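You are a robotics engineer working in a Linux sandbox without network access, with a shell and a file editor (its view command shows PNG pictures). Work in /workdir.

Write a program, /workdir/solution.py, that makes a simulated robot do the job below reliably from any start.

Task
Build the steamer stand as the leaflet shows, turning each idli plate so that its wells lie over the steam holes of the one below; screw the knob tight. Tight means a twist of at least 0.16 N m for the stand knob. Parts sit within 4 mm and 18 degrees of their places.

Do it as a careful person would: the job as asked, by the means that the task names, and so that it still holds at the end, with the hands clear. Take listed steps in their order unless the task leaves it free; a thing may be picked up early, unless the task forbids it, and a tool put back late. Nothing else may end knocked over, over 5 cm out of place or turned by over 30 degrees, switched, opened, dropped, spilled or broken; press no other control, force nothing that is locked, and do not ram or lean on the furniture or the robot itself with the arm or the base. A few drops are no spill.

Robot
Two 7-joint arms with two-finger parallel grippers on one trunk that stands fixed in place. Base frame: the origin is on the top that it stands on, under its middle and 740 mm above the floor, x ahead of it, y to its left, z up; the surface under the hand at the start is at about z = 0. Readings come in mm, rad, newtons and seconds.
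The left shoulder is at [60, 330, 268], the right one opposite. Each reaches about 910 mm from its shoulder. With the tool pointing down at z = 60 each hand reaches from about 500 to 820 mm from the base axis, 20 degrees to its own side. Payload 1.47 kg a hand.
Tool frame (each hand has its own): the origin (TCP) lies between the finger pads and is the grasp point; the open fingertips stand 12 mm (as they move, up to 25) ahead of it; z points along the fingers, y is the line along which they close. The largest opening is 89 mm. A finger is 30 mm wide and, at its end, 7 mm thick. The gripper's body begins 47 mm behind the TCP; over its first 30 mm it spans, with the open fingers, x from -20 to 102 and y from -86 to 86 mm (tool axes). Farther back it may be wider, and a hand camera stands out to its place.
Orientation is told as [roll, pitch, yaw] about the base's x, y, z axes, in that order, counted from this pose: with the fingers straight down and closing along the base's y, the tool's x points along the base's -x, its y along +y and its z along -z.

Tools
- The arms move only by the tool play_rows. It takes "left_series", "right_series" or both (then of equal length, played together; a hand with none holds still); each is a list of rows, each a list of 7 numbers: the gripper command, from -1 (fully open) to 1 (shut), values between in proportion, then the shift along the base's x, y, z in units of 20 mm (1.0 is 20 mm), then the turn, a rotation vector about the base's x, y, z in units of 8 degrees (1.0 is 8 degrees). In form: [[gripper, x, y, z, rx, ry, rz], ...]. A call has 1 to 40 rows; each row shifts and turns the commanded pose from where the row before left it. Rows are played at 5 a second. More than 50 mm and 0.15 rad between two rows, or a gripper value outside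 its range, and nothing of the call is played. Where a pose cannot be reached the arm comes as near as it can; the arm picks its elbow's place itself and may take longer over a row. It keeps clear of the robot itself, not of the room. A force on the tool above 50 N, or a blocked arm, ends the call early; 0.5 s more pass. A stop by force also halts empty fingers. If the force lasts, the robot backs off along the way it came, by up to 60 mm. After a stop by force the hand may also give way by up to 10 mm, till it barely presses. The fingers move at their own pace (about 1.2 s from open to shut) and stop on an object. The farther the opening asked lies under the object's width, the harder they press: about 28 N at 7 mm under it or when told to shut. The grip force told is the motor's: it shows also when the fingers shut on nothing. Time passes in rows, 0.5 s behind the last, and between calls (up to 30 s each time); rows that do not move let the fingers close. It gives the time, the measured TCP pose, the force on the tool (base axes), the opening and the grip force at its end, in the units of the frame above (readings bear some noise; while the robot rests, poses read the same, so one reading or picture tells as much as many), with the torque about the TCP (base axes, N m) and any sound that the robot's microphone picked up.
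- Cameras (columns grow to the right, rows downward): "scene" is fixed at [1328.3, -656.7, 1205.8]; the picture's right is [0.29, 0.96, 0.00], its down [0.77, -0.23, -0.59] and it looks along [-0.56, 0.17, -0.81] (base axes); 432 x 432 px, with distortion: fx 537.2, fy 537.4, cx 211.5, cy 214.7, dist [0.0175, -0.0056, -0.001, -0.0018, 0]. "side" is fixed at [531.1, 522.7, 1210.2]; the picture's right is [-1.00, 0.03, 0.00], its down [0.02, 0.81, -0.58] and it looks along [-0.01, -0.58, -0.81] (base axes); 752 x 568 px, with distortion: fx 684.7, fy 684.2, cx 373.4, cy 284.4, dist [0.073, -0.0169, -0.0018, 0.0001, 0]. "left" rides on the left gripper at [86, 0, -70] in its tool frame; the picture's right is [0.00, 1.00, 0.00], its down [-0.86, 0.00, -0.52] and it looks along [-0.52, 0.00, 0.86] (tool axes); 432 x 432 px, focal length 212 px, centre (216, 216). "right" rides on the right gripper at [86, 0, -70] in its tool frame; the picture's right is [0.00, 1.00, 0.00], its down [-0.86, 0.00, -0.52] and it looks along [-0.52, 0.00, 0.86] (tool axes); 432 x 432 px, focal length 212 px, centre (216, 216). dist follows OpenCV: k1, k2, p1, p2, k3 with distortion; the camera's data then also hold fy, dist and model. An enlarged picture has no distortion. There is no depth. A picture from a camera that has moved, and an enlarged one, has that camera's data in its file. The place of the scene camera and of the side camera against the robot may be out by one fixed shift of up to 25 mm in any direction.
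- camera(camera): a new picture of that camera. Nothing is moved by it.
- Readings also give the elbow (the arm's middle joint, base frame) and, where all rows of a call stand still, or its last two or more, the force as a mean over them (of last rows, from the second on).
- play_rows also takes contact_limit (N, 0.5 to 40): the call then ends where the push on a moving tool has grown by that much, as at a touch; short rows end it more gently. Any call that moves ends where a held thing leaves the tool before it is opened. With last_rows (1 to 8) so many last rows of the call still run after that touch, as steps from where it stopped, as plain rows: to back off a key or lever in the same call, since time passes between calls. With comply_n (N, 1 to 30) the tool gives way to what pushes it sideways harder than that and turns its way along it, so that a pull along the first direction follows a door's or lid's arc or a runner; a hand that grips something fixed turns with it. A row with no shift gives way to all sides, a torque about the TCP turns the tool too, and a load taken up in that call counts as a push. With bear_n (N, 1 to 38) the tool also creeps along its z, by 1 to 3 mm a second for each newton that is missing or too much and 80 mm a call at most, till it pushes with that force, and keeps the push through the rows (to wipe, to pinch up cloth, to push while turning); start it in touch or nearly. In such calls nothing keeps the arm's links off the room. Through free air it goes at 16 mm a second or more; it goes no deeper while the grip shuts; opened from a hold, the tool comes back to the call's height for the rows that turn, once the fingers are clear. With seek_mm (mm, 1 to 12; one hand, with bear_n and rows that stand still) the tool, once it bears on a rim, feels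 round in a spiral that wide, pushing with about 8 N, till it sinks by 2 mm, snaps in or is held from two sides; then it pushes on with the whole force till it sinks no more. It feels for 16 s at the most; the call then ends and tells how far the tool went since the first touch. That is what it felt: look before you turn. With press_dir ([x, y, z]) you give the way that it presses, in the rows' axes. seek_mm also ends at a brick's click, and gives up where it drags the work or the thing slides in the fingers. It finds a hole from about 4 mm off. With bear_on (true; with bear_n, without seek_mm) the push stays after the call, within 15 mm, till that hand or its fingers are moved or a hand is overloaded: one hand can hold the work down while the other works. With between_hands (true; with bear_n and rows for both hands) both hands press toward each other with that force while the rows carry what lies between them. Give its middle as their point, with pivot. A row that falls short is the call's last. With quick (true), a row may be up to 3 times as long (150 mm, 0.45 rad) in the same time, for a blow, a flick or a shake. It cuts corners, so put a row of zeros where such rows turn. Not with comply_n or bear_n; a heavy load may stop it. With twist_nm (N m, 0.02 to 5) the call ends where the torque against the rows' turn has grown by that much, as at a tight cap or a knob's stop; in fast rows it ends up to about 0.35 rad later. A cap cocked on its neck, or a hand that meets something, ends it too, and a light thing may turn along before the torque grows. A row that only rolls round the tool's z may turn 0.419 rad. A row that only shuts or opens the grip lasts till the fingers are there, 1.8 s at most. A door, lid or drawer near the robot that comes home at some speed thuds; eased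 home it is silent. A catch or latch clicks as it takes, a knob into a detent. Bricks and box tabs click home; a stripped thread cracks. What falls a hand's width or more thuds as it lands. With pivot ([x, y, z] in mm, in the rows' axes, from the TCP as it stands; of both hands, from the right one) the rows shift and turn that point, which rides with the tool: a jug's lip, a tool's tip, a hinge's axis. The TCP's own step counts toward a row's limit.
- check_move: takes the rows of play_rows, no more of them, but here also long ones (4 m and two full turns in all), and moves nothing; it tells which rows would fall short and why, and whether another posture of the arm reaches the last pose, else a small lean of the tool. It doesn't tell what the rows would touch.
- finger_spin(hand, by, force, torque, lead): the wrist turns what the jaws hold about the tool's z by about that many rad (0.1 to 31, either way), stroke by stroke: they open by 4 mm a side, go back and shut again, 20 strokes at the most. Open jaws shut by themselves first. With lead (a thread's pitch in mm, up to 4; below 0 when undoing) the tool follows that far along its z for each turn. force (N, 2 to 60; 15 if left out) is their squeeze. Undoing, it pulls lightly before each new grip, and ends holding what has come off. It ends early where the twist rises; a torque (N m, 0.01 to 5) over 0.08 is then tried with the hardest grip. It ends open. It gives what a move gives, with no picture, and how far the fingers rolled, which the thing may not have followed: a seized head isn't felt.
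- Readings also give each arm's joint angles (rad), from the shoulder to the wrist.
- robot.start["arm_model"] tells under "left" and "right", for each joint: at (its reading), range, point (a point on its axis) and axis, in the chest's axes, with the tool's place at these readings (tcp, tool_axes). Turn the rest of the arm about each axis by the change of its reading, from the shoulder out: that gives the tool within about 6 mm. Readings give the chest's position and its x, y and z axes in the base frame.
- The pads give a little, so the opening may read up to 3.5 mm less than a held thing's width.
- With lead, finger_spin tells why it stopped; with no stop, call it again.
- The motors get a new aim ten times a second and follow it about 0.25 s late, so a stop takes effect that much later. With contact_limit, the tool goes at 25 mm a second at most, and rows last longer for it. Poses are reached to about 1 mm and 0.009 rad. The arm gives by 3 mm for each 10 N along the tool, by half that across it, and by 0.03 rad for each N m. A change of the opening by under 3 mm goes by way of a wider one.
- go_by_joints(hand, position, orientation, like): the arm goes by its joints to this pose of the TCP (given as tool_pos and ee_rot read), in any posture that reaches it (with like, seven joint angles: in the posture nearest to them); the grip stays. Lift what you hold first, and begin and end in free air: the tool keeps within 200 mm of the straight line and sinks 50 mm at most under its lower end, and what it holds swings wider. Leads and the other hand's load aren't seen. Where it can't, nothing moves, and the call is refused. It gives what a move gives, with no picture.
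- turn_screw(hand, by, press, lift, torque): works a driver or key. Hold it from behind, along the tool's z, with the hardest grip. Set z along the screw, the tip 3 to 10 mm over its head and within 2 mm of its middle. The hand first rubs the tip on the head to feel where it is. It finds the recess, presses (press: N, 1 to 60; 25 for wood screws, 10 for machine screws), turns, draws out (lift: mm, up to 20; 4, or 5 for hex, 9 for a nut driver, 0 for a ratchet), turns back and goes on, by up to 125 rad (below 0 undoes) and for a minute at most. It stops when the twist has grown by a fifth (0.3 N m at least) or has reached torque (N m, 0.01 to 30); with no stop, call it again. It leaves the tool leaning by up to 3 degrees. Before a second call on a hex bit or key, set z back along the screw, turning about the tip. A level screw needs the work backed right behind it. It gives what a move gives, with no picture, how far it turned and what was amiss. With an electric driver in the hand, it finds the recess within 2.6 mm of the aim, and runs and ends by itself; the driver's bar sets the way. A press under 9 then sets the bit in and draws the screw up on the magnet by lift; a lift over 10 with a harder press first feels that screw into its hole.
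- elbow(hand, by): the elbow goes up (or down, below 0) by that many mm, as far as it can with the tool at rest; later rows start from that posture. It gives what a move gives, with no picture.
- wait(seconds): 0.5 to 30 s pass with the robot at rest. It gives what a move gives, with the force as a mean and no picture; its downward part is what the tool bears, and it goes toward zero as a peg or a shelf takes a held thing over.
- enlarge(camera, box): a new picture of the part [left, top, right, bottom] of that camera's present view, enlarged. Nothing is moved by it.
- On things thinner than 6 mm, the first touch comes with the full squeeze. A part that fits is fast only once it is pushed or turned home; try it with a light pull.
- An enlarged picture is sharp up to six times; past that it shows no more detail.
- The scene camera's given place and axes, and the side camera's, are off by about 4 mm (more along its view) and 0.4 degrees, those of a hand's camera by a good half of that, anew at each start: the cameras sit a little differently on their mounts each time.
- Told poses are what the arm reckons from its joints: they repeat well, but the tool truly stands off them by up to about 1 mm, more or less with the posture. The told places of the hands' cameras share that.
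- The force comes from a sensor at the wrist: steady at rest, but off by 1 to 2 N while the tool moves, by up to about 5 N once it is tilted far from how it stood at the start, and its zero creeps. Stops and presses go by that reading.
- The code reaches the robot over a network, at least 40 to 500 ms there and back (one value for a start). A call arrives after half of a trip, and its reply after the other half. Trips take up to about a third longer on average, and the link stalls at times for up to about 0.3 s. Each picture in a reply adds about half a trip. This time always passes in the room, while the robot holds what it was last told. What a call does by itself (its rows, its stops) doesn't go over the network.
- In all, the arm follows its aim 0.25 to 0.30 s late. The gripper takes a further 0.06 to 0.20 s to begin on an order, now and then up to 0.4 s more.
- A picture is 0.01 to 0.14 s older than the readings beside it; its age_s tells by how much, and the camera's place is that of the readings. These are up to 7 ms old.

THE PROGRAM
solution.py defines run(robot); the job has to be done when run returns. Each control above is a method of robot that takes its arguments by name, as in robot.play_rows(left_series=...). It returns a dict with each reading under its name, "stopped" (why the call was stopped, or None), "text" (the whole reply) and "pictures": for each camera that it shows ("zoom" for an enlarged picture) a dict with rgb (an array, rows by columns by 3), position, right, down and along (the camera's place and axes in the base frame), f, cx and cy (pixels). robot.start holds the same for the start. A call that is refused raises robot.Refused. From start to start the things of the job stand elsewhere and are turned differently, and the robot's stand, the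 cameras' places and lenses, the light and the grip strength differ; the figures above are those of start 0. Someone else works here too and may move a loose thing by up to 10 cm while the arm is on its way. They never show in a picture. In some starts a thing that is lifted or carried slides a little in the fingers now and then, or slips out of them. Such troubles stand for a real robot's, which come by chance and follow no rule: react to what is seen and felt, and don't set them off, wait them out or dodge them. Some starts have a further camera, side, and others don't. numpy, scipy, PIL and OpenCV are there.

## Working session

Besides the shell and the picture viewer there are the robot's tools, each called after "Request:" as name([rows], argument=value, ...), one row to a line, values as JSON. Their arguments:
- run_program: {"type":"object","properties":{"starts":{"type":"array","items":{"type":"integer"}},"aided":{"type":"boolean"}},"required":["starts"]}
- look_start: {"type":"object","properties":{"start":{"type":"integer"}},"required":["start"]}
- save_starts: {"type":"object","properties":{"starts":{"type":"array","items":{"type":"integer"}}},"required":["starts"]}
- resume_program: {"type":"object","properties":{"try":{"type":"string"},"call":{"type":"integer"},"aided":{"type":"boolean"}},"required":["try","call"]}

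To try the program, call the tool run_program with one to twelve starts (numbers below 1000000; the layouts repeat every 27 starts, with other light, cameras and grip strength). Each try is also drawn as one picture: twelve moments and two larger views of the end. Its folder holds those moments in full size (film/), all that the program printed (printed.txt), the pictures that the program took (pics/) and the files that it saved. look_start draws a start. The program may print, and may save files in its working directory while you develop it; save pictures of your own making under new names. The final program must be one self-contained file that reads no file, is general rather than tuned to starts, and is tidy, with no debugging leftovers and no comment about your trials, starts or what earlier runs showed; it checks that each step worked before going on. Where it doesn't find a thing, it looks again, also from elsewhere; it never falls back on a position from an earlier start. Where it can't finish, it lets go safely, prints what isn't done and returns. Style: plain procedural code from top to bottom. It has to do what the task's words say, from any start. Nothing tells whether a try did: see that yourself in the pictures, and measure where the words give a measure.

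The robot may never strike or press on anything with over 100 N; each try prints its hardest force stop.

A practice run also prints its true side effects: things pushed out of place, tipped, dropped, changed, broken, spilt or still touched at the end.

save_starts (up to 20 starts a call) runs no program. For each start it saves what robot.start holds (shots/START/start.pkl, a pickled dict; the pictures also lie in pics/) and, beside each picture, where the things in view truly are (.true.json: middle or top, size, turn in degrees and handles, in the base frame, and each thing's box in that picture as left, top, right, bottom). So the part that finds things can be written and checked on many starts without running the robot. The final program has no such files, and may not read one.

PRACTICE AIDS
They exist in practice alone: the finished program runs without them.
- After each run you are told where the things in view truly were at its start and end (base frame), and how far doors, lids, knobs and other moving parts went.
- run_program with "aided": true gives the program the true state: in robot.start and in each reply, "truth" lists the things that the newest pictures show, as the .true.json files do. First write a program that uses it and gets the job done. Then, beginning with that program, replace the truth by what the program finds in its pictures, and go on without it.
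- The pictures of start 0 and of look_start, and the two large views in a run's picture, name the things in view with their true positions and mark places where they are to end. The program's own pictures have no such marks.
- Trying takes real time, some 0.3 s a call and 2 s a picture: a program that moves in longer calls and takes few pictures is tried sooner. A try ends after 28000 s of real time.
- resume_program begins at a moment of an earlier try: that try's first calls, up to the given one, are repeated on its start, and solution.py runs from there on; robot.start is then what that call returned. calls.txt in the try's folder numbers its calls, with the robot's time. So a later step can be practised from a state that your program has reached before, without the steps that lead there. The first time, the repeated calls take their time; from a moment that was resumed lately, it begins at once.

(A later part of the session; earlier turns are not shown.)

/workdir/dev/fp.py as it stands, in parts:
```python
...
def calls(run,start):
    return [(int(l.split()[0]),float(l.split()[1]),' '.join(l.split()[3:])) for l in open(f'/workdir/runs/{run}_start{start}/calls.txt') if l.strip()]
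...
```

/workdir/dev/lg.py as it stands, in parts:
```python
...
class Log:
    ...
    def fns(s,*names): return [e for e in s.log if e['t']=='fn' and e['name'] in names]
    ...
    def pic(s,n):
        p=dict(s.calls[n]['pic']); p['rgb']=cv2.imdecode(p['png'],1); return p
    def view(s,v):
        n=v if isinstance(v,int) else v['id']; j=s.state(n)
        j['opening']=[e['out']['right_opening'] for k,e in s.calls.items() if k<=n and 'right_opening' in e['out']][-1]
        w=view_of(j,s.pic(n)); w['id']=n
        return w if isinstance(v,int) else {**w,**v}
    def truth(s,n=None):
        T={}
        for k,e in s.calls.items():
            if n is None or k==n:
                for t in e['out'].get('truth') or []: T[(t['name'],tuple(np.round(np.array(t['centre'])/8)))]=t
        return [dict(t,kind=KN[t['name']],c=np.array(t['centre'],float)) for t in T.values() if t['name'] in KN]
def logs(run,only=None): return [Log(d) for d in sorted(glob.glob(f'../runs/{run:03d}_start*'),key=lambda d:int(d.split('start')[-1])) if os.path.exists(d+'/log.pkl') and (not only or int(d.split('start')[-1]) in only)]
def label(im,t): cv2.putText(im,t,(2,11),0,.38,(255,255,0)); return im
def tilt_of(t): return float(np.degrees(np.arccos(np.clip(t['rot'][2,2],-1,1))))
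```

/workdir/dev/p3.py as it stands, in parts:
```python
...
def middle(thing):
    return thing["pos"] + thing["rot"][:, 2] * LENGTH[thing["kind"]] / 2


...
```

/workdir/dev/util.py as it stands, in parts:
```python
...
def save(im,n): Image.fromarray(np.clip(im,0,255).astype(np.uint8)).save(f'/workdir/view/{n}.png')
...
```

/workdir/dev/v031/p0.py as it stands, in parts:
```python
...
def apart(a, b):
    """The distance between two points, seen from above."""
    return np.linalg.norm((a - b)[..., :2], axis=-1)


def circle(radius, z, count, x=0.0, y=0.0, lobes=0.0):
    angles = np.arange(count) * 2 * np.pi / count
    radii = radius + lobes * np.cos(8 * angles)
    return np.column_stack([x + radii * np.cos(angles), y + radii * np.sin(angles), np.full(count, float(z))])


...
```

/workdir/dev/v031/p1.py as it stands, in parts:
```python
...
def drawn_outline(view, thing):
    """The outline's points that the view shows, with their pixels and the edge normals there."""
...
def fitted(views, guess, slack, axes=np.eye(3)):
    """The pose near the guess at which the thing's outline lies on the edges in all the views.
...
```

Request:
run_program(starts=[234,235,236,237,238,239,240,241,242,243], aided=true)

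```text
start 234: the program ran to its end; ended at 794 s after 620 calls; force stops 0; side effects: none; picture: runs/036_start234/film.png
truly, at the start (base frame, mm): steamer stand middle [593.0, -302.0, 107.0], turned 137.0 degrees; dhokla pan middle [911.0, -436.0, 23.0], turned 67.0 degrees; short spacer middle [640.0, -189.0, 7.0], turned -65.0 degrees; dhokla pan middle [760.0, -634.0, 23.0], turned 148.0 degrees; long spacer middle [739.0, -385.0, 25.0], turned -29.0 degrees; idli plate middle [664.0, -463.0, 24.0], turned 146.0 degrees; long spacer middle [484.0, -320.0, 13.0], turned -126.0 degrees; idli plate middle [414.0, -209.0, 24.0], turned -175.0 degrees; long spacer middle [587.0, -167.0, 13.0], turned 127.0 degrees; idli plate middle [293.0, -88.0, 24.0], turned -130.0 degrees; long spacer middle [684.0, -250.0, 13.0], turned 20.0 degrees; idli plate middle [456.0, 45.0, 24.0], turned 61.0 degrees; short spacer middle [736.0, -187.0, 7.0], turned -26.0 degrees; stand knob middle [592.0, -74.0, 25.0], turned -123.0 degrees; steamer stand leaflet middle [382.0, -545.0, 133.0], turned 130.0 degrees; plate board middle [414.0, -88.0, 6.0], turned 135.0 degrees
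truly, at the end (base frame, mm): steamer stand middle [594.0, -301.0, 107.0], turned 137.0 degrees; dhokla pan middle [593.0, -302.0, 61.0], turned 66.0 degrees; short spacer middle [593.0, -301.0, 43.0], turned -59.0 degrees; dhokla pan middle [594.0, -301.0, 25.0], turned 148.0 degrees; long spacer middle [593.0, -301.0, 142.0], turned -21.0 degrees; idli plate middle [663.0, -463.0, 24.0], turned 147.0 degrees; long spacer middle [594.0, -301.0, 114.0], turned -133.0 degrees; idli plate middle [593.0, -302.0, 98.0], turned 150.0 degrees; long spacer middle [587.0, -172.0, 13.0], turned 131.0 degrees; idli plate middle [594.0, -302.0, 126.0], turned -150.0 degrees; long spacer middle [593.0, -302.0, 85.0], turned 9.0 degrees; idli plate middle [655.0, -176.0, 18.0], turned 92.0 degrees; short spacer middle [736.0, -187.0, 7.0], turned -26.0 degrees; stand knob middle [592.0, -74.0, 25.0], turned -123.0 degrees; plate board middle [414.0, -88.0, 6.0], turned 135.0 degrees
DROP 5 idli call 223 dist 132 at [ 673. -193.  216.]
n make_room
    look_round(job)
    ~~~~~~~~~~^^^^^
  File "solution.py", line 1684, in g
    _LOG.append(e); o=f(*a,**k); e.update(out=_slim(o),cpu=_tm.process_time()-t,end=_ST['n']); return o
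                      ~^^^^^^^^
  File "solution.py", line 1653, in look_round
    if c[n]>3: raise SystemExit("gave up at %d"%n)
               ^^^^^^^^^^^^^^^^^^^^^^^^^^^^^^^^^^^
SystemExit: gave up at 9

24survey 112fetch 115take 120measur 126survey 237survey 295lay_fl 298take 303measur 384fetch 388take 393measur 398survey 478fetch 483survey 538fetch 543survey 561fetch 566survey 620fetch
clock 791.5 calls 620 cpu 159

start 235: the program ran to its end; ended at 1659 s after 901 calls; force stops 0; side effects: none; picture: runs/036_start235/film.png
truly, at the start (base frame, mm): steamer stand middle [487.0, -337.0, 107.0], turned 45.0 degrees; dhokla pan middle [880.0, -442.0, 23.0], turned -120.0 degrees; short spacer middle [763.0, -256.0, 8.0], turned -42.0 degrees; dhokla pan middle [765.0, -605.0, 23.0], turned -135.0 degrees; long spacer middle [749.0, -405.0, 25.0], turned -24.0 degrees; idli plate middle [583.0, -481.0, 24.0], turned -30.0 degrees; long spacer middle [441.0, -423.0, 13.0], turned 47.0 degrees; idli plate middle [348.0, -224.0, 24.0], turned -144.0 degrees; long spacer middle [720.0, -318.0, 25.0], turned -119.0 degrees; idli plate middle [152.0, -147.0, 19.0], turned -45.0 degrees; long spacer middle [473.0, -47.0, 25.0], turned -167.0 degrees; idli plate middle [398.0, 46.0, 24.0], turned 39.0 degrees; short spacer middle [634.0, -112.0, 7.0], turned -52.0 degrees; stand knob middle [589.0, -210.0, 13.0], turned -51.0 degrees; steamer stand leaflet middle [303.0, -545.0, 133.0], turned 128.0 degrees; plate board middle [352.0, -83.0, 6.0], turned 136.0 degrees
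truly, at the end (base frame, mm): steamer stand middle [488.0, -337.0, 107.0], turned 44.0 degrees; dhokla pan middle [488.0, -337.0, 61.0], turned -126.0 degrees; short spacer middle [488.0, -337.0, 193.0], turned 44.0 degrees; dhokla pan middle [489.0, -337.0, 25.0], turned -137.0 degrees; long spacer middle [488.0, -337.0, 170.0], turned 7.0 degrees; idli plate middle [488.0, -337.0, 98.0], turned 14.0 degrees; long spacer middle [488.0, -337.0, 85.0], turned 52.0 degrees; idli plate middle [488.0, -337.0, 183.0], turned -165.0 degrees; long spacer middle [488.0, -338.0, 142.0], turned -113.0 degrees; idli plate middle [488.0, -338.0, 126.0], turned -45.0 degrees; long spacer middle [489.0, -337.0, 113.0], turned -160.0 degrees; idli plate middle [488.0, -338.0, 155.0], turned -106.0 degrees; short spacer middle [488.0, -336.0, 43.0], turned -47.0 degrees; stand knob middle [488.0, -337.0, 214.0], turned 66.0 degrees; plate board middle [352.0, -83.0, 6.0], turned 136.0 degrees; steamer stand leaflet middle [303.0, -545.0, 133.0], turned 128.0 degrees
DROP 5 idli call 180 dist 123 at [ 413. -236.  226.]
DROP 9 idli call 624 dist 102 at [ 473. -236.  283.]
DROP 10 long call 699 dist 196 at [ 681. -359.  219.]
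The knob is tight, at 0.28 N m.
The steamer stand is built.
24survey 194survey 265lay_fl 267take 272measur 272fetch 279survey 361set_do 375survey 442lay_fl 444take 449measur 553fetch 561survey 605lay_fl 608take 613measur 640survey 715survey
clock 1658.4 calls 901 cpu 136

start 236: the program ran to its end; ended at 1012 s after 854 calls; force stops 0; side effects: none; picture: runs/036_start236/film.png
truly, at the start (base frame, mm): steamer stand middle [512.0, -363.0, 107.0], turned -34.0 degrees; dhokla pan middle [862.0, -633.0, 22.0], turned 107.0 degrees; short spacer middle [650.0, -382.0, 19.0], turned 164.0 degrees; dhokla pan middle [656.0, -715.0, 23.0], turned 113.0 degrees; long spacer middle [807.0, -356.0, 13.0], turned 134.0 degrees; idli plate middle [571.0, -547.0, 24.0], turned 141.0 degrees; long spacer middle [748.0, -298.0, 13.0], turned -9.0 degrees; idli plate middle [334.0, -304.0, 24.0], turned -44.0 degrees; long spacer middle [478.0, -476.0, 13.0], turned -63.0 degrees; idli plate middle [176.0, -209.0, 24.0], turned 161.0 degrees; long spacer middle [690.0, -237.0, 13.0], turned -107.0 degrees; idli plate middle [287.0, 28.0, 23.0], turned 154.0 degrees; short spacer middle [591.0, -213.0, 7.0], turned -89.0 degrees; stand knob middle [399.0, -212.0, 25.0], turned -68.0 degrees; steamer stand leaflet middle [271.0, -598.0, 133.0], turned 135.0 degrees; plate board middle [326.0, -153.0, 6.0], turned 138.0 degrees
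truly, at the end (base frame, mm): steamer stand middle [511.0, -365.0, 107.0], turned -34.0 degrees; dhokla pan middle [511.0, -364.0, 61.0], turned 117.0 degrees; short spacer middle [511.0, -364.0, 43.0], turned 178.0 degrees; dhokla pan middle [511.0, -365.0, 25.0], turned 111.0 degrees; long spacer middle [511.0, -364.0, 170.0], turned -61.0 degrees; idli plate middle [511.0, -365.0, 98.0], turned 150.0 degrees; long spacer middle [511.0, -364.0, 142.0], turned -2.0 degrees; idli plate middle [512.0, -364.0, 155.0], turned -93.0 degrees; long spacer middle [511.0, -364.0, 85.0], turned -18.0 degrees; idli plate middle [503.0, -570.0, 21.0], turned -176.0 degrees; long spacer middle [511.0, -365.0, 114.0], turned -114.0 degrees; idli plate middle [511.0, -364.0, 126.0], turned -150.0 degrees; short spacer middle [591.0, -213.0, 7.0], turned -89.0 degrees; stand knob middle [399.0, -212.0, 25.0], turned -68.0 degrees; pan board middle [691.0, -555.0, 6.0], turned 131.0 degrees; steamer stand leaflet middle [271.0, -598.0, 133.0], turned 135.0 degrees
DROP 5 idli call 184 dist 106 at [ 507. -472.  287.]
DROP 11 idli call 727 dist 56 at [ 506. -421.  253.]
n add_part
    look_round(job)
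    ~~~~~~~~~~^^^^^
  File "solution.py", line 1684, in g
    _LOG.append(e); o=f(*a,**k); e.update(out=_slim(o),cpu=_tm.process_time()-t,end=_ST['n']); return o
                      ~^^^^^^^^
  File "solution.py", line 1653, in look_round
    if c[n]>3: raise SystemExit("gave up at %d"%n)
               ^^^^^^^^^^^^^^^^^^^^^^^^^^^^^^^^^^^
SystemExit: gave up at 11

23survey 198survey 278set_do 290survey 372set_do 486fetch 489take 494measur 500survey 543fetch 546take 551measur 557survey 626fetch 629take 634measur 640survey 743survey 768fetch 771take 777measur 782survey 807fetch 810take 816measur 821survey 846fetch 849take 854measur
clock 1012.2 calls 854 cpu 165

start 237: the program ran to its end; ended at 828 s after 620 calls; force stops 0; side effects: none; picture: runs/036_start237/film.png
truly, at the start (base frame, mm): steamer stand middle [555.0, -251.0, 107.0], turned 135.0 degrees; dhokla pan middle [931.0, -401.0, 23.0], turned -40.0 degrees; short spacer middle [687.0, -137.0, 7.0], turned -87.0 degrees; dhokla pan middle [833.0, -576.0, 22.0], turned -154.0 degrees; long spacer middle [754.0, -426.0, 25.0], turned 84.0 degrees; idli plate middle [607.0, -449.0, 24.0], turned 125.0 degrees; long spacer middle [694.0, -183.0, 13.0], turned 118.0 degrees; idli plate middle [378.0, -167.0, 24.0], turned -174.0 degrees; long spacer middle [629.0, -194.0, 13.0], turned 176.0 degrees; idli plate middle [255.0, -49.0, 24.0], turned -129.0 degrees; long spacer middle [646.0, -85.0, 13.0], turned -8.0 degrees; idli plate middle [512.0, -11.0, 24.0], turned -155.0 degrees; short spacer middle [622.0, -140.0, 7.0], turned -5.0 degrees; stand knob middle [704.0, -270.0, 25.0], turned -60.0 degrees; steamer stand leaflet middle [361.0, -524.0, 133.0], turned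 142.0 degrees; plate board middle [376.0, -47.0, 6.0], turned 136.0 degrees
truly, at the end (base frame, mm): steamer stand middle [556.0, -252.0, 107.0], turned 135.0 degrees; dhokla pan middle [556.0, -253.0, 61.0], turned -40.0 degrees; short spacer middle [687.0, -137.0, 7.0], turned -87.0 degrees; dhokla pan middle [556.0, -252.0, 25.0], turned -155.0 degrees; long spacer middle [556.0, -252.0, 170.0], turned 88.0 degrees; idli plate middle [556.0, -252.0, 98.0], turned 120.0 degrees; long spacer middle [556.0, -252.0, 114.0], turned 125.0 degrees; idli plate middle [474.0, -251.0, 68.0], turned 145.0 degrees; long spacer middle [556.0, -253.0, 85.0], turned 176.0 degrees; idli plate middle [555.0, -252.0, 155.0], turned -124.0 degrees; long spacer middle [556.0, -252.0, 142.0], turned -1.0 degrees; idli plate middle [556.0, -252.0, 126.0], turned -60.0 degrees; short spacer middle [556.0, -252.0, 43.0], turned -11.0 degrees; stand knob middle [704.0, -270.0, 25.0], turned -60.0 degrees; pan board middle [753.0, -411.0, 6.0], turned 138.0 degrees; steamer stand leaflet middle [361.0, -524.0, 133.0], turned 142.0 degrees
DROP 5 idli call 175 dist 114 at [ 643. -181.  218.]
DROP 11 idli call 492 dist 105 at [ 453. -281.  259.]
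n add_part
    look_round(job)
    ~~~~~~~~~~^^^^^
  File "solution.py", line 1684, in g
    _LOG.append(e); o=f(*a,**k); e.update(out=_slim(o),cpu=_tm.process_time()-t,end=_ST['n']); return o
                      ~^^^^^^^^
  File "solution.py", line 1653, in look_round
    if c[n]>3: raise SystemExit("gave up at %d"%n)
               ^^^^^^^^^^^^^^^^^^^^^^^^^^^^^^^^^^^
SystemExit: gave up at 11

24survey 191survey 268measur 268set_do 288survey 507survey 542fetch 547survey 581fetch 586survey 620fetch
clock 827.6 calls 620 cpu 116

start 238: the program ran to its end; ended at 1072 s after 871 calls; force stops 0; side effects: none; picture: runs/036_start238/film.png
truly, at the start (base frame, mm): steamer stand middle [511.0, -313.0, 107.0], turned 143.0 degrees; dhokla pan middle [890.0, -553.0, 20.0], turned -161.0 degrees; short spacer middle [717.0, -337.0, 19.0], turned -131.0 degrees; dhokla pan middle [731.0, -678.0, 23.0], turned -60.0 degrees; long spacer middle [647.0, -228.0, 13.0], turned -14.0 degrees; idli plate middle [559.0, -528.0, 24.0], turned 26.0 degrees; long spacer middle [752.0, -451.0, 25.0], turned -143.0 degrees; idli plate middle [312.0, -243.0, 24.0], turned -174.0 degrees; long spacer middle [374.0, -361.0, 13.0], turned -97.0 degrees; idli plate middle [190.0, -125.0, 24.0], turned -129.0 degrees; long spacer middle [675.0, -282.0, 25.0], turned 132.0 degrees; idli plate middle [320.0, 32.0, 24.0], turned 129.0 degrees; short spacer middle [612.0, -347.0, 19.0], turned 58.0 degrees; stand knob middle [455.0, -68.0, 25.0], turned -135.0 degrees; pan board middle [685.0, -506.0, 6.0], turned 137.0 degrees; plate board middle [310.0, -123.0, 6.0], turned 136.0 degrees
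truly, at the end (base frame, mm): steamer stand middle [507.0, -312.0, 107.0], turned 142.0 degrees; dhokla pan middle [508.0, -311.0, 61.0], turned -137.0 degrees; short spacer middle [507.0, -312.0, 197.0], turned -121.0 degrees; dhokla pan middle [507.0, -311.0, 25.0], turned -61.0 degrees; long spacer middle [507.0, -311.0, 113.0], turned -16.0 degrees; idli plate middle [507.0, -311.0, 155.0], turned -5.0 degrees; long spacer middle [508.0, -312.0, 170.0], turned -136.0 degrees; idli plate middle [507.0, -311.0, 126.0], turned 176.0 degrees; long spacer middle [507.0, -312.0, 85.0], turned -90.0 degrees; idli plate middle [508.0, -312.0, 186.0], turned 179.0 degrees; long spacer middle [508.0, -312.0, 142.0], turned 120.0 degrees; idli plate middle [508.0, -311.0, 98.0], turned 135.0 degrees; short spacer middle [507.0, -311.0, 43.0], turned 74.0 degrees; stand knob middle [456.0, -282.0, 184.0], turned -6.0 degrees; plate board middle [310.0, -123.0, 6.0], turned 136.0 degrees
DROP 3 pan call 117 dist 110 at [ 607. -367.  257.]
DROP 9 idli call 434 dist 120 at [ 486. -433.  231.]
DROP 13 knob call 659 dist 54 at [ 463. -283.  276.]
n add_part
    look_round(job)
    ~~~~~~~~~~^^^^^
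  File "solution.py", line 1684, in g
    _LOG.append(e); o=f(*a,**k); e.update(out=_slim(o),cpu=_tm.process_time()-t,end=_ST['n']); return o
                      ~^^^^^^^^
  File "solution.py", line 1653, in look_round
    if c[n]>3: raise SystemExit("gave up at %d"%n)
               ^^^^^^^^^^^^^^^^^^^^^^^^^^^^^^^^^^^
SystemExit: gave up at 13

23survey 132survey 205set_do 216survey 450survey 514set_do 526survey 672survey 735fetch 740survey 799fetch 805survey 871fetch
clock 1065.5 calls 871 cpu 154

start 239: the program ran to its end; ended at 1060 s after 957 calls; force stops 0; side effects: idli long0 on the floor; picture: runs/036_start239/film.png
truly, at the start (base frame, mm): steamer stand middle [537.0, -374.0, 107.0], turned -45.0 degrees; dhokla pan middle [865.0, -528.0, 23.0], turned 131.0 degrees; short spacer middle [788.0, -322.0, 19.0], turned -150.0 degrees; dhokla pan middle [774.0, -693.0, 23.0], turned -54.0 degrees; long spacer middle [773.0, -247.0, 13.0], turned -31.0 degrees; idli plate middle [632.0, -549.0, 24.0], turned 61.0 degrees; long spacer middle [578.0, -170.0, 13.0], turned -172.0 degrees; idli plate middle [378.0, -284.0, 24.0], turned -175.0 degrees; long spacer middle [548.0, -49.0, 13.0], turned 162.0 degrees; idli plate middle [229.0, -122.0, 24.0], turned -45.0 degrees; long spacer middle [434.0, -89.0, 25.0], turned 147.0 degrees; idli plate middle [407.0, 35.0, 24.0], turned -133.0 degrees; short spacer middle [563.0, -267.0, 7.0], turned -97.0 degrees; stand knob middle [699.0, -271.0, 13.0], turned -142.0 degrees; steamer stand leaflet middle [356.0, -574.0, 133.0], turned 133.0 degrees; plate board middle [378.0, -124.0, 6.0], turned 135.0 degrees
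truly, at the end (base frame, mm): steamer stand middle [537.0, -375.0, 107.0], turned -45.0 degrees; dhokla pan middle [537.0, -374.0, 61.0], turned 131.0 degrees; short spacer middle [789.0, -325.0, 19.0], turned -162.0 degrees; dhokla pan middle [538.0, -375.0, 25.0], turned -52.0 degrees; long spacer middle [960.0, 431.0, -732.0], turned 20.0 degrees; idli plate middle [537.0, -375.0, 155.0], turned 65.0 degrees; long spacer middle [536.0, -375.0, 114.0], turned -165.0 degrees; idli plate middle [537.0, -374.0, 126.0], turned 126.0 degrees; long spacer middle [536.0, -374.0, 142.0], turned 159.0 degrees; idli plate middle [536.0, -375.0, 98.0], turned -46.0 degrees; long spacer middle [537.0, -374.0, 85.0], turned 107.0 degrees; idli plate middle [421.0, -95.0, 24.0], turned -150.0 degrees; short spacer middle [537.0, -374.0, 43.0], turned -104.0 degrees; stand knob middle [699.0, -271.0, 13.0], turned -142.0 degrees; plate board middle [378.0, -124.0, 6.0], turned 135.0 degrees
DROP 5 idli call 216 dist 84 at [ 522. -454.  250.]
DROP 9 idli call 465 dist 119 at [ 648. -413.  264.]
DROP 10 long call 602 dist 253 at [ 757. -251.  140.]
n add_part
    look_round(job)
    ~~~~~~~~~~^^^^^
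  File "solution.py", line 1684, in g
    _LOG.append(e); o=f(*a,**k); e.update(out=_slim(o),cpu=_tm.process_time()-t,end=_ST['n']); return o
                      ~^^^^^^^^
  File "solution.py", line 1653, in look_round
    if c[n]>3: raise SystemExit("gave up at %d"%n)
               ^^^^^^^^^^^^^^^^^^^^^^^^^^^^^^^^^^^
SystemExit: gave up at 10

24survey 133fetch 136take 142measur 146survey 231survey 297set_do 310survey 480survey 540measur 540set_do 552survey 618survey 725fetch 730survey 834fetch 846survey 957fetch
clock 1051.5 calls 957 cpu 187

start 240: the program ran to its end; ended at 1199 s after 764 calls; force stops 0; side effects: none; picture: runs/036_start240/film.png
truly, at the start (base frame, mm): steamer stand middle [513.0, -375.0, 107.0], turned 134.0 degrees; dhokla pan middle [863.0, -506.0, 23.0], turned -138.0 degrees; short spacer middle [617.0, -220.0, 7.0], turned -54.0 degrees; dhokla pan middle [739.0, -730.0, 23.0], turned 127.0 degrees; long spacer middle [629.0, -322.0, 13.0], turned 109.0 degrees; idli plate middle [591.0, -525.0, 24.0], turned 136.0 degrees; long spacer middle [650.0, -296.0, 13.0], turned -45.0 degrees; idli plate middle [343.0, -279.0, 24.0], turned -175.0 degrees; long spacer middle [507.0, -221.0, 25.0], turned 62.0 degrees; idli plate middle [223.0, -159.0, 24.0], turned -130.0 degrees; long spacer middle [668.0, -392.0, 25.0], turned 68.0 degrees; idli plate middle [349.0, -10.0, 24.0], turned -125.0 degrees; short spacer middle [588.0, -197.0, 7.0], turned -96.0 degrees; stand knob middle [450.0, -503.0, 13.0], turned 41.0 degrees; steamer stand leaflet middle [324.0, -651.0, 133.0], turned 153.0 degrees; plate board middle [343.0, -159.0, 6.0], turned 135.0 degrees
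truly, at the end (base frame, mm): steamer stand middle [510.0, -374.0, 107.0], turned 134.0 degrees; dhokla pan middle [510.0, -375.0, 61.0], turned -94.0 degrees; short spacer middle [509.0, -375.0, 43.0], turned -41.0 degrees; dhokla pan middle [510.0, -375.0, 25.0], turned 135.0 degrees; long spacer middle [511.0, -374.0, 85.0], turned 101.0 degrees; idli plate middle [511.0, -374.0, 98.0], turned 132.0 degrees; long spacer middle [510.0, -374.0, 170.0], turned -54.0 degrees; idli plate middle [510.0, -374.0, 155.0], turned 131.0 degrees; long spacer middle [510.0, -374.0, 113.0], turned 75.0 degrees; idli plate middle [510.0, -374.0, 183.0], turned -48.0 degrees; long spacer middle [510.0, -374.0, 142.0], turned 75.0 degrees; idli plate middle [510.0, -374.0, 126.0], turned -169.0 degrees; short spacer middle [511.0, -374.0, 193.0], turned -131.0 degrees; stand knob middle [536.0, -455.0, 13.0], turned 97.0 degrees; pan board middle [717.0, -546.0, 6.0], turned 137.0 degrees; steamer stand leaflet middle [324.0, -651.0, 133.0], turned 153.0 degrees
DROP 3 pan call 141 dist 120 at [ 629. -408.  256.]
DROP 11 idli call 517 dist 123 at [ 400. -319.  239.]
DROP 13 knob call 680 dist 148 at [ 452. -510.  124.]
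n add_part
    look_round(job)
    ~~~~~~~~~~^^^^^
  File "solution.py", line 1684, in g
    _LOG.append(e); o=f(*a,**k); e.update(out=_slim(o),cpu=_tm.process_time()-t,end=_ST['n']); return o
                      ~^^^^^^^^
  File "solution.py", line 1653, in look_round
    if c[n]>3: raise SystemExit("gave up at %d"%n)
               ^^^^^^^^^^^^^^^^^^^^^^^^^^^^^^^^^^^
SystemExit: gave up at 13

24survey 70fetch 74take 80measur 85survey 156survey 210set_do 221survey 359fetch 363take 368measur 374survey 532survey 593measur 593set_do 605survey 693survey 710fetch 720survey 734fetch 743survey 760fetch
clock 1198.2 calls 764 cpu 118

start 241: the program ran to its end; ended at 1118 s after 770 calls; force stops 0; side effects: none; picture: runs/036_start241/film.png
truly, at the start (base frame, mm): steamer stand middle [549.0, -272.0, 107.0], turned 140.0 degrees; dhokla pan middle [897.0, -479.0, 23.0], turned 155.0 degrees; short spacer middle [813.0, -288.0, 7.0], turned -23.0 degrees; dhokla pan middle [718.0, -570.0, 23.0], turned 134.0 degrees; long spacer middle [627.0, -145.0, 13.0], turned -123.0 degrees; idli plate middle [660.0, -393.0, 24.0], turned 50.0 degrees; long spacer middle [795.0, -375.0, 25.0], turned 149.0 degrees; idli plate middle [338.0, -215.0, 24.0], turned -178.0 degrees; long spacer middle [468.0, -153.0, 25.0], turned 119.0 degrees; idli plate middle [153.0, -103.0, 24.0], turned 34.0 degrees; long spacer middle [439.0, -82.0, 25.0], turned -14.0 degrees; idli plate middle [387.0, 35.0, 24.0], turned -122.0 degrees; short spacer middle [718.0, -189.0, 7.0], turned 112.0 degrees; stand knob middle [479.0, -383.0, 13.0], turned -77.0 degrees; steamer stand leaflet middle [291.0, -524.0, 133.0], turned 141.0 degrees; plate board middle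 [344.0, -95.0, 6.0], turned 132.0 degrees
truly, at the end (base frame, mm): steamer stand middle [549.0, -270.0, 107.0], turned 140.0 degrees; dhokla pan middle [548.0, -270.0, 61.0], turned 152.0 degrees; short spacer middle [813.0, -288.0, 7.0], turned -23.0 degrees; dhokla pan middle [549.0, -271.0, 25.0], turned 133.0 degrees; long spacer middle [548.0, -270.0, 85.0], turned -118.0 degrees; idli plate middle [548.0, -270.0, 98.0], turned 41.0 degrees; long spacer middle [644.0, -276.0, 8.0], turned -3.0 degrees; idli plate middle [549.0, -270.0, 126.0], turned -142.0 degrees; long spacer middle [548.0, -270.0, 114.0], turned 85.0 degrees; idli plate middle [549.0, -270.0, 155.0], turned 37.0 degrees; long spacer middle [548.0, -270.0, 142.0], turned -28.0 degrees; idli plate middle [629.0, -484.0, 24.0], turned -170.0 degrees; short spacer middle [549.0, -270.0, 43.0], turned 106.0 degrees; stand knob middle [479.0, -383.0, 13.0], turned -77.0 degrees; pan board middle [715.0, -476.0, 6.0], turned 136.0 degrees
DROP 7 idli call 345 dist 102 at [ 648. -288.  249.]
DROP 9 idli call 491 dist 93 at [ 466. -229.  262.]
DROP 10 long call 711 dist 77 at [ 621. -242.  265.]
n add_part
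    look_round(job)
    ~~~~~~~~~~^^^^^
  File "solution.py", line 1684, in g
    _LOG.append(e); o=f(*a,**k); e.update(out=_slim(o),cpu=_tm.process_time()-t,end=_ST['n']); return o
                      ~^^^^^^^^
  File "solution.py", line 1653, in look_round
    if c[n]>3: raise SystemExit("gave up at %d"%n)
               ^^^^^^^^^^^^^^^^^^^^^^^^^^^^^^^^^^^
SystemExit: gave up at 10

24survey 139fetch 142take 147measur 151survey 360survey 426lay_fl 507survey 582measur 582set_do 595survey 667measur 667set_do 727survey 738fetch 743survey 754fetch 759survey 770fetch
clock 1117.6 calls 770 cpu 148

start 242: the program ran to its end; ended at 967 s after 752 calls; force stops 0; side effects: none; picture: runs/036_start242/film.png
truly, at the start (base frame, mm): steamer stand middle [505.0, -390.0, 107.0], turned 138.0 degrees; dhokla pan middle [891.0, -553.0, 23.0], turned -91.0 degrees; short spacer middle [687.0, -257.0, 7.0], turned -132.0 degrees; dhokla pan middle [722.0, -683.0, 23.0], turned 135.0 degrees; long spacer middle [671.0, -225.0, 13.0], turned -121.0 degrees; idli plate middle [614.0, -526.0, 24.0], turned 119.0 degrees; long spacer middle [465.0, -510.0, 13.0], turned -31.0 degrees; idli plate middle [343.0, -279.0, 24.0], turned -175.0 degrees; long spacer middle [634.0, -195.0, 13.0], turned 55.0 degrees; idli plate middle [223.0, -159.0, 24.0], turned -130.0 degrees; long spacer middle [399.0, -155.0, 25.0], turned 119.0 degrees; idli plate middle [344.0, -13.0, 24.0], turned 42.0 degrees; short spacer middle [513.0, -155.0, 19.0], turned 12.0 degrees; stand knob middle [518.0, -70.0, 13.0], turned 139.0 degrees; steamer stand leaflet middle [285.0, -569.0, 133.0], turned 141.0 degrees; plate board middle [343.0, -159.0, 6.0], turned 135.0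 degrees
truly, at the end (base frame, mm): steamer stand middle [505.0, -390.0, 107.0], turned 138.0 degrees; dhokla pan middle [505.0, -391.0, 61.0], turned -94.0 degrees; short spacer middle [505.0, -390.0, 198.0], turned -130.0 degrees; dhokla pan middle [505.0, -391.0, 25.0], turned 135.0 degrees; long spacer middle [505.0, -390.0, 170.0], turned -128.0 degrees; idli plate middle [504.0, -390.0, 98.0], turned 135.0 degrees; long spacer middle [505.0, -390.0, 85.0], turned -67.0 degrees; idli plate middle [505.0, -390.0, 155.0], turned 135.0 degrees; long spacer middle [505.0, -390.0, 142.0], turned 47.0 degrees; idli plate middle [505.0, -390.0, 186.0], turned -164.0 degrees; long spacer middle [504.0, -390.0, 113.0], turned 111.0 degrees; idli plate middle [504.0, -391.0, 126.0], turned 75.0 degrees; short spacer middle [504.0, -390.0, 43.0], turned 0.0 degrees; stand knob middle [490.0, -446.0, 188.0], turned 97.0 degrees
DROP 5 idli call 171 dist 112 at [ 406. -340.  239.]
DROP 9 idli call 437 dist 144 at [ 397. -296.  283.]
DROP 13 knob call 584 dist 60 at [ 480. -445.  287.]
n add_part
    look_round(job)
    ~~~~~~~~~~^^^^^
  File "solution.py", line 1684, in g
    _LOG.append(e); o=f(*a,**k); e.update(out=_slim(o),cpu=_tm.process_time()-t,end=_ST['n']); return o
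                      ~^^^^^^^^
  File "solution.py", line 1653, in look_round
    if c[n]>3: raise SystemExit("gave up at %d"%n)
               ^^^^^^^^^^^^^^^^^^^^^^^^^^^^^^^^^^^
SystemExit: gave up at 13

24survey 185survey 252set_do 265survey 315set_do 453survey 596survey 653fetch 658survey 695fetch 701survey 752fetch
clock 961.4 calls 752 cpu 114

start 243: the program ran to its end; ended at 867 s after 789 calls; force stops 0; side effects: none; picture: runs/036_start243/film.png
truly, at the start (base frame, mm): steamer stand middle [501.0, -395.0, 107.0], turned 130.0 degrees; dhokla pan middle [883.0, -596.0, 23.0], turned 131.0 degrees; short spacer middle [602.0, -163.0, 7.0], turned 45.0 degrees; dhokla pan middle [676.0, -725.0, 23.0], turned -152.0 degrees; long spacer middle [660.0, -213.0, 13.0], turned -104.0 degrees; idli plate middle [554.0, -567.0, 24.0], turned -134.0 degrees; long spacer middle [638.0, -334.0, 13.0], turned -113.0 degrees; idli plate middle [408.0, -204.0, 24.0], turned 44.0 degrees; long spacer middle [638.0, -247.0, 13.0], turned -55.0 degrees; idli plate middle [182.0, -162.0, 24.0], turned 35.0 degrees; long spacer middle [404.0, -480.0, 13.0], turned 58.0 degrees; idli plate middle [303.0, 31.0, 22.0], turned 27.0 degrees; short spacer middle [405.0, -335.0, 19.0], turned 121.0 degrees; stand knob middle [687.0, -270.0, 13.0], turned 162.0 degrees; plate board middle [341.0, -175.0, 6.0], turned 135.0 degrees; steamer stand leaflet middle [283.0, -619.0, 133.0], turned 123.0 degrees
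truly, at the end (base frame, mm): steamer stand middle [499.0, -395.0, 107.0], turned 130.0 degrees; dhokla pan middle [499.0, -395.0, 61.0], turned 151.0 degrees; short spacer middle [602.0, -163.0, 7.0], turned 45.0 degrees; dhokla pan middle [499.0, -394.0, 25.0], turned -160.0 degrees; long spacer middle [499.0, -395.0, 142.0], turned -88.0 degrees; idli plate middle [499.0, -395.0, 126.0], turned -131.0 degrees; long spacer middle [499.0, -394.0, 85.0], turned -120.0 degrees; idli plate middle [692.0, -439.0, 24.0], turned 129.0 degrees; long spacer middle [499.0, -394.0, 171.0], turned -63.0 degrees; idli plate middle [499.0, -394.0, 155.0], turned 49.0 degrees; long spacer middle [499.0, -394.0, 114.0], turned 17.0 degrees; idli plate middle [499.0, -395.0, 98.0], turned 30.0 degrees; short spacer middle [499.0, -394.0, 43.0], turned 112.0 degrees; stand knob middle [687.0, -270.0, 13.0], turned 162.0 degrees; pan board middle [718.0, -534.0, 6.0], turned 135.0 degrees
88 refused go_by_joints it found no way there; nothing moved
90 refused go_by_joints it found no way there; nothing moved
DROP 3 pan call 172 dist 110 at [ 596. -447.  256.]
DROP 9 idli call 564 dist 66 at [ 559. -421.  257.]
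n add_part
    look_round(job)
    ~~~~~~~~~~^^^^^
  File "solution.py", line 1684, in g
    _LOG.append(e); o=f(*a,**k); e.update(out=_slim(o),cpu=_tm.process_time()-t,end=_ST['n']); return o
                      ~^^^^^^^^
  File "solution.py", line 1653, in look_round
    if c[n]>3: raise SystemExit("gave up at %d"%n)
               ^^^^^^^^^^^^^^^^^^^^^^^^^^^^^^^^^^^
SystemExit: gave up at 11

24survey 83fetch 97survey 187survey 343set_do 356survey 579survey 604fetch 607take 612measur 617survey 683fetch 687take 692measur 697survey 721fetch 724take 730measur 735survey 756fetch 759take 764measur 769survey 780fetch 783take 789measur
clock 866.9 calls 789 cpu 153
```

```bash
cd /workdir/dev && cat > t63.py <<'E'
from lg import *
from PIL import Image
f1=lambda v:'('+','.join(f'{x:.0f}' for x in v)+')'
ims=[]
for L in logs(int(sys.argv[1])):
    for e in L.fns('lay_flat'):
        d=e['args'][1]; tk=[x for x in L.fns('take') if e['n']<=x['n']<=e['end']]
        T=[t for n in range(e['n']-12,e['n']+1) for t in L.truth(n) if t['kind']==d['kind']]; t=min(T,key=lambda t:np.linalg.norm(t['c']-middle(d)))
        s=f"{L.name} {e['n']} {d['kind']} {f1(d['pos'])} tilt {tilt_of(d):.0f} s{d['score']:.2f} err {f1(d['pos']+d['rot'][:,2]*(11 if d['kind']=='pan' else -.7)-t['c'])} r{apart(d['pos'],e['job']['stack'][0]['pos']):.0f} -> {e['out']}"
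        if tk:
            n=tk[0]['n']; s+=' open '+' '.join(f"{L.calls[k]['out'].get('right_opening','')}{'!' if L.calls[k]['out'].get('stopped') else ''}" for k in range(n+1,n+6))
            s+=f" Fmax {max(np.linalg.norm(L.calls[k]['out'].get('right_force',[0])) for k in range(n,e['end']+1)):.0f}"
        print(s)
        if not e['out']:
            b=max([x for x in L.fns('disc_in') if e['n']-14<x['n']<=e['n']],key=lambda x:x['out']['score'])
            v=L.view(b['n']); im=np.uint8(np.clip(v['rgb'],0,255)).copy()
            for p in drawn_outline(v,d)[1]: cv2.circle(im,tuple(map(int,p)),1,(255,0,0),-1)
            ims.append(label(cv2.resize(im,(300,300),interpolation=cv2.INTER_AREA),f"{L.name} {e['n']}"))
    if L.name in('236','243'):
        e=L.fns('look_again')[-1]; ims.append(label(cv2.resize(L.pic(e['n']+1)['rgb'],(300,300)),L.name)); print(L.name,'last look',[round(x['out']['score'],2) for x in L.fns('disc_in') if x['n']==e['n']+1])
    if L.name=='237':
        e=L.fns('leaning_disc')[-1]; b=max([x for x in L.fns('disc_in') if e['n']<x['n']<=e['end']],key=lambda x:x['out']['score']); ims.append(label(cv2.resize(L.pic(b['n'])['rgb'],(300,300)),L.name)); print(237,b['out']['score'],tilt_of(b['out']),e['end']-e['n'])
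while len(ims)%4: ims.append(ims[0]*0)
Image.fromarray(np.vstack([np.hstack(ims[i:i+4]) for i in range(0,len(ims),4)])).save('/tmp/s63.png')
E
python t63.py 36
```

```text
234 295 idli (665,-463,20) tilt 1 s0.79 err (1,0,-5) r176 -> False open 21.6 21.6! 21.6 21.6 21.6 Fmax 1
235 265 idli (583,-479,20) tilt 3 s0.83 err (0,2,-4) r172 -> False open 21.6 22.1 22.1 21.6 21.6 Fmax 5
235 353 idli (583,-479,20) tilt 3 s0.82 err (-0,2,-5) r172 -> True open 22.1 22.1 4.4 4.4 4.4 Fmax 6
235 442 idli (401,-194,28) tilt 13 s0.58 err (-6,-1,-15) r166 -> False open 22.3 22.3 22.3 22.3 22.3 Fmax 5
235 605 idli (403,-194,31) tilt 13 s0.59 err (-4,0,-12) r166 -> False open 22.1 22.1! 22.1 22.1 22.1 Fmax 2
236 269 idli (333,-305,20) tilt 1 s0.84 err (-1,-1,-4) r188 -> True open 21.4 21.4! 5.6 5.3 5.3 Fmax 2
236 363 idli (518,-466,49) tilt 32 s0.79 err (0,0,-1) r102 -> True open 22.1 22.1 4.0 4.0 4.0 Fmax 2
236 last look [np.float64(0.68)]
237 256 idli (564,-167,56) tilt 53 s0.65 err (-1,-1,-1) r87 -> True open 33.1 33.1 11.6 11.6 11.6 Fmax 2
237 0.36932251806010635 95.95448011433464 9
238 196 pan (561,-360,35) tilt 35 s0.49 err (-2,0,3) r71 -> True open 20.1 20.1 5.0 4.3 4.3 Fmax 1
238 504 idli (446,-427,34) tilt 31 s0.81 err (-1,-1,-2) r129 -> True open 22.4 22.4 3.6 2.6 2.6 Fmax 3
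239 287 idli (530,-455,59) tilt 44 s0.80 err (-2,2,-2) r83 -> True open 22.0 22.0 4.4 4.4 4.4 Fmax 2
239 532 idli (600,-442,70) tilt 68 s0.73 err (-4,0,-6) r94 -> True open 33.5 33.5 11.6 11.6 11.6 Fmax 6
240 202 pan (548,-293,25) tilt 20 s0.73 err (1,-1,0) r90 -> True open 20.5 20.5 4.7 4.7 4.7 Fmax 2
240 584 idli (430,-322,72) tilt 67 s0.67 err (0,-1,-4) r96 -> True open 32.8 32.8 11.5 11.5 11.5 Fmax 4
241 426 idli (649,-287,54) tilt 41 s0.74 err (1,2,-3) r102 -> False
241 573 idli (487,-211,77) tilt 84 s0.66 err (-0,1,-2) r85 -> True open 33.2 33.2 11.6 11.6 11.6 Fmax 1
241 657 idli (656,-286,56) tilt 49 s0.63 err (1,5,-8) r109 -> True open 33.6 33.6 11.6 11.6 11.6 Fmax 2
242 244 idli (614,-526,20) tilt 1 s0.78 err (-0,-0,-4) r174 -> True open 20.1 20.1 3.9 3.9 3.9 Fmax 2
242 307 idli (402,-322,45) tilt 19 s0.74 err (0,-1,-5) r123 -> True open 22.5 22.5 3.9 3.9 3.9 Fmax 2
243 334 pan (457,-465,26) tilt 22 s0.86 err (-1,1,-1) r82 -> True open 20.0 20.0 4.7 4.7 4.7 Fmax 2
243 last look [np.float64(0.69)]
```

View /tmp/s63.png

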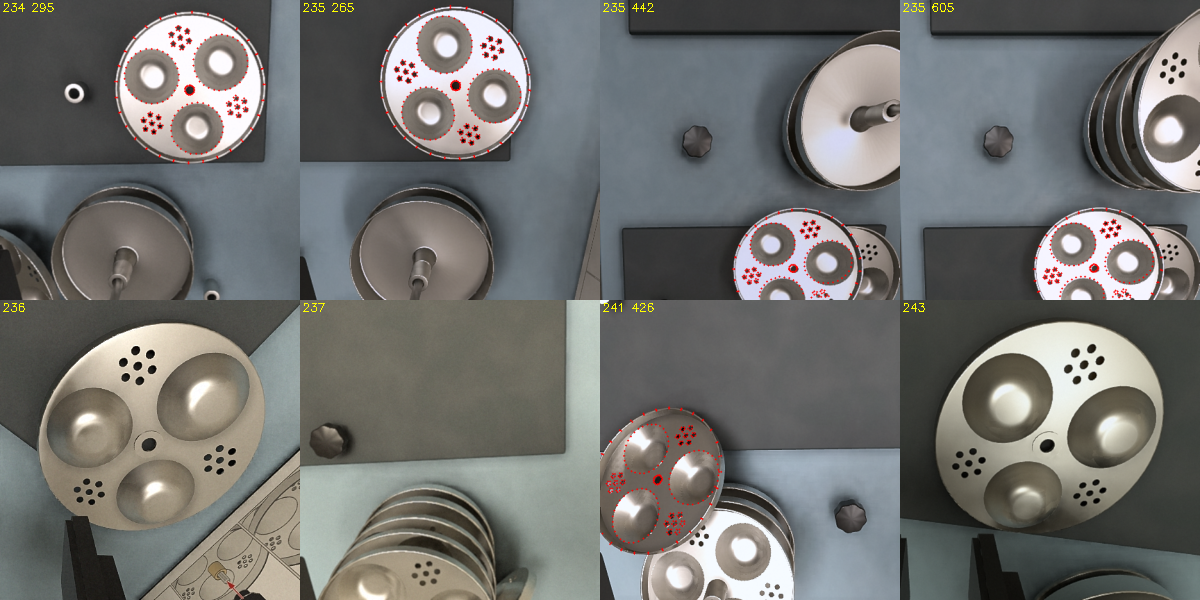

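```bash
cd /workdir/dev && python tr.py 36 240 709 720 x | cut -c1-150; python tr.py 36 240 733 743 x | cut -c1-150;  python tr.py 36 241 737 740 x | cut -c1-150; cat > t64.py <<'E'
from lg import *
from PIL import Image
f1=lambda v:'('+','.join(f'{x:.0f}' for x in v)+')'
for L in logs(36):
    for e in L.fns('leaning_disc'):
        d=e.get('out')
        if not d or tilt_of(d)<10: continue
        T=[t for n in range(e['n'],e['end']+1) for t in L.truth(n) if t['kind']==d['kind']]; t=min(T,key=lambda t:np.linalg.norm(t['c']-middle(d)))
        views=[L.view(n) for n in range(e['n']+1,e['end']+1) if 'pic' in L.calls[n]]
        err=lambda d:f1(d['pos']+d['rot'][:,2]*(11 if d['kind']=='pan' else -.7)-t['c'])
        f=fitted(views,d,[6,6,6,5,5,5*(d['kind']=='idli')],d['rot'])
        print(L.name,round(tilt_of(d)),err(d),'->',round(tilt_of(f)),err(f),end=' | ')
    if L.name=='240':
        ims=[cv2.resize(L.pic(e['n']+1)['rgb'],(250,250)) for e in L.fns('look_again')[-3:]]; Image.fromarray(np.hstack(ims)).save('/tmp/s64.png')
E
python t64.py
```

```text
  710 leaning_disc None 
  710 rise True 
  710 fetch False cpu2
  710 plan_grasp knob (539.7,-458.4,0.0) cost 149 open 47 lean 32 
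  713 look_again True 
  714 plan_grasp None 
  714 look_round None cpu3
  714 rise True 
  716 find_stand True 
  719 rod_in tip (510.5,-374.7,0.1) tilt 0 s0.72 
  720 survey None cpu2
  734 leaning_disc None 
  734 rise True 
  734 fetch False cpu2
  734 plan_grasp knob (539.5,-458.3,0.0) cost 149 open 47 lean 24 
  736 look_again True 
  737 plan_grasp None 
  737 look_round None cpu4
  737 rise True 
  739 find_stand True 
  742 rod_in tip (510.5,-374.6,0.1) tilt 0 s0.72 
  743 survey None cpu3
  738 leaning_disc None 
  738 rise True 
  738 fetch False 
  738 plan_grasp None 
  738 look_round None 
  738 rise True 
  739 find_stand True 
235 13 (-6,-1,-15) -> 16 (-4,-0,-9) | 235 13 (-4,0,-12) -> 16 (-3,1,-9) | 236 32 (0,0,-1) -> 33 (-0,-0,1) | 237 53 (-1,-1,-1) -> 54 (-1,-1,0) | 238 35 (-2,0,3) -> 34 (-3,-1,1) | 238 31 (-1,-1,-2) -> 31 (-0,-2,1) | 239 44 (-2,2,-2) -> 44 (-1,1,1) | 239 68 (-4,0,-6) -> 68 (-3,1,-4) | 240 20 (1,-1,0) -> 21 (1,-1,0) | 240 67 (0,-1,-4) -> 67 (0,-2,-4) | 241 41 (1,2,-3) -> 41 (1,1,-1) | 241 84 (-0,1,-2) -> 84 (-0,1,-1) | 241 49 (1,5,-8) -> 48 (1,4,-7) | 242 19 (0,-1,-5) -> 19 (0,-0,-1) | 243 22 (-1,1,-1) -> 23 (-1,0,0) | 
```

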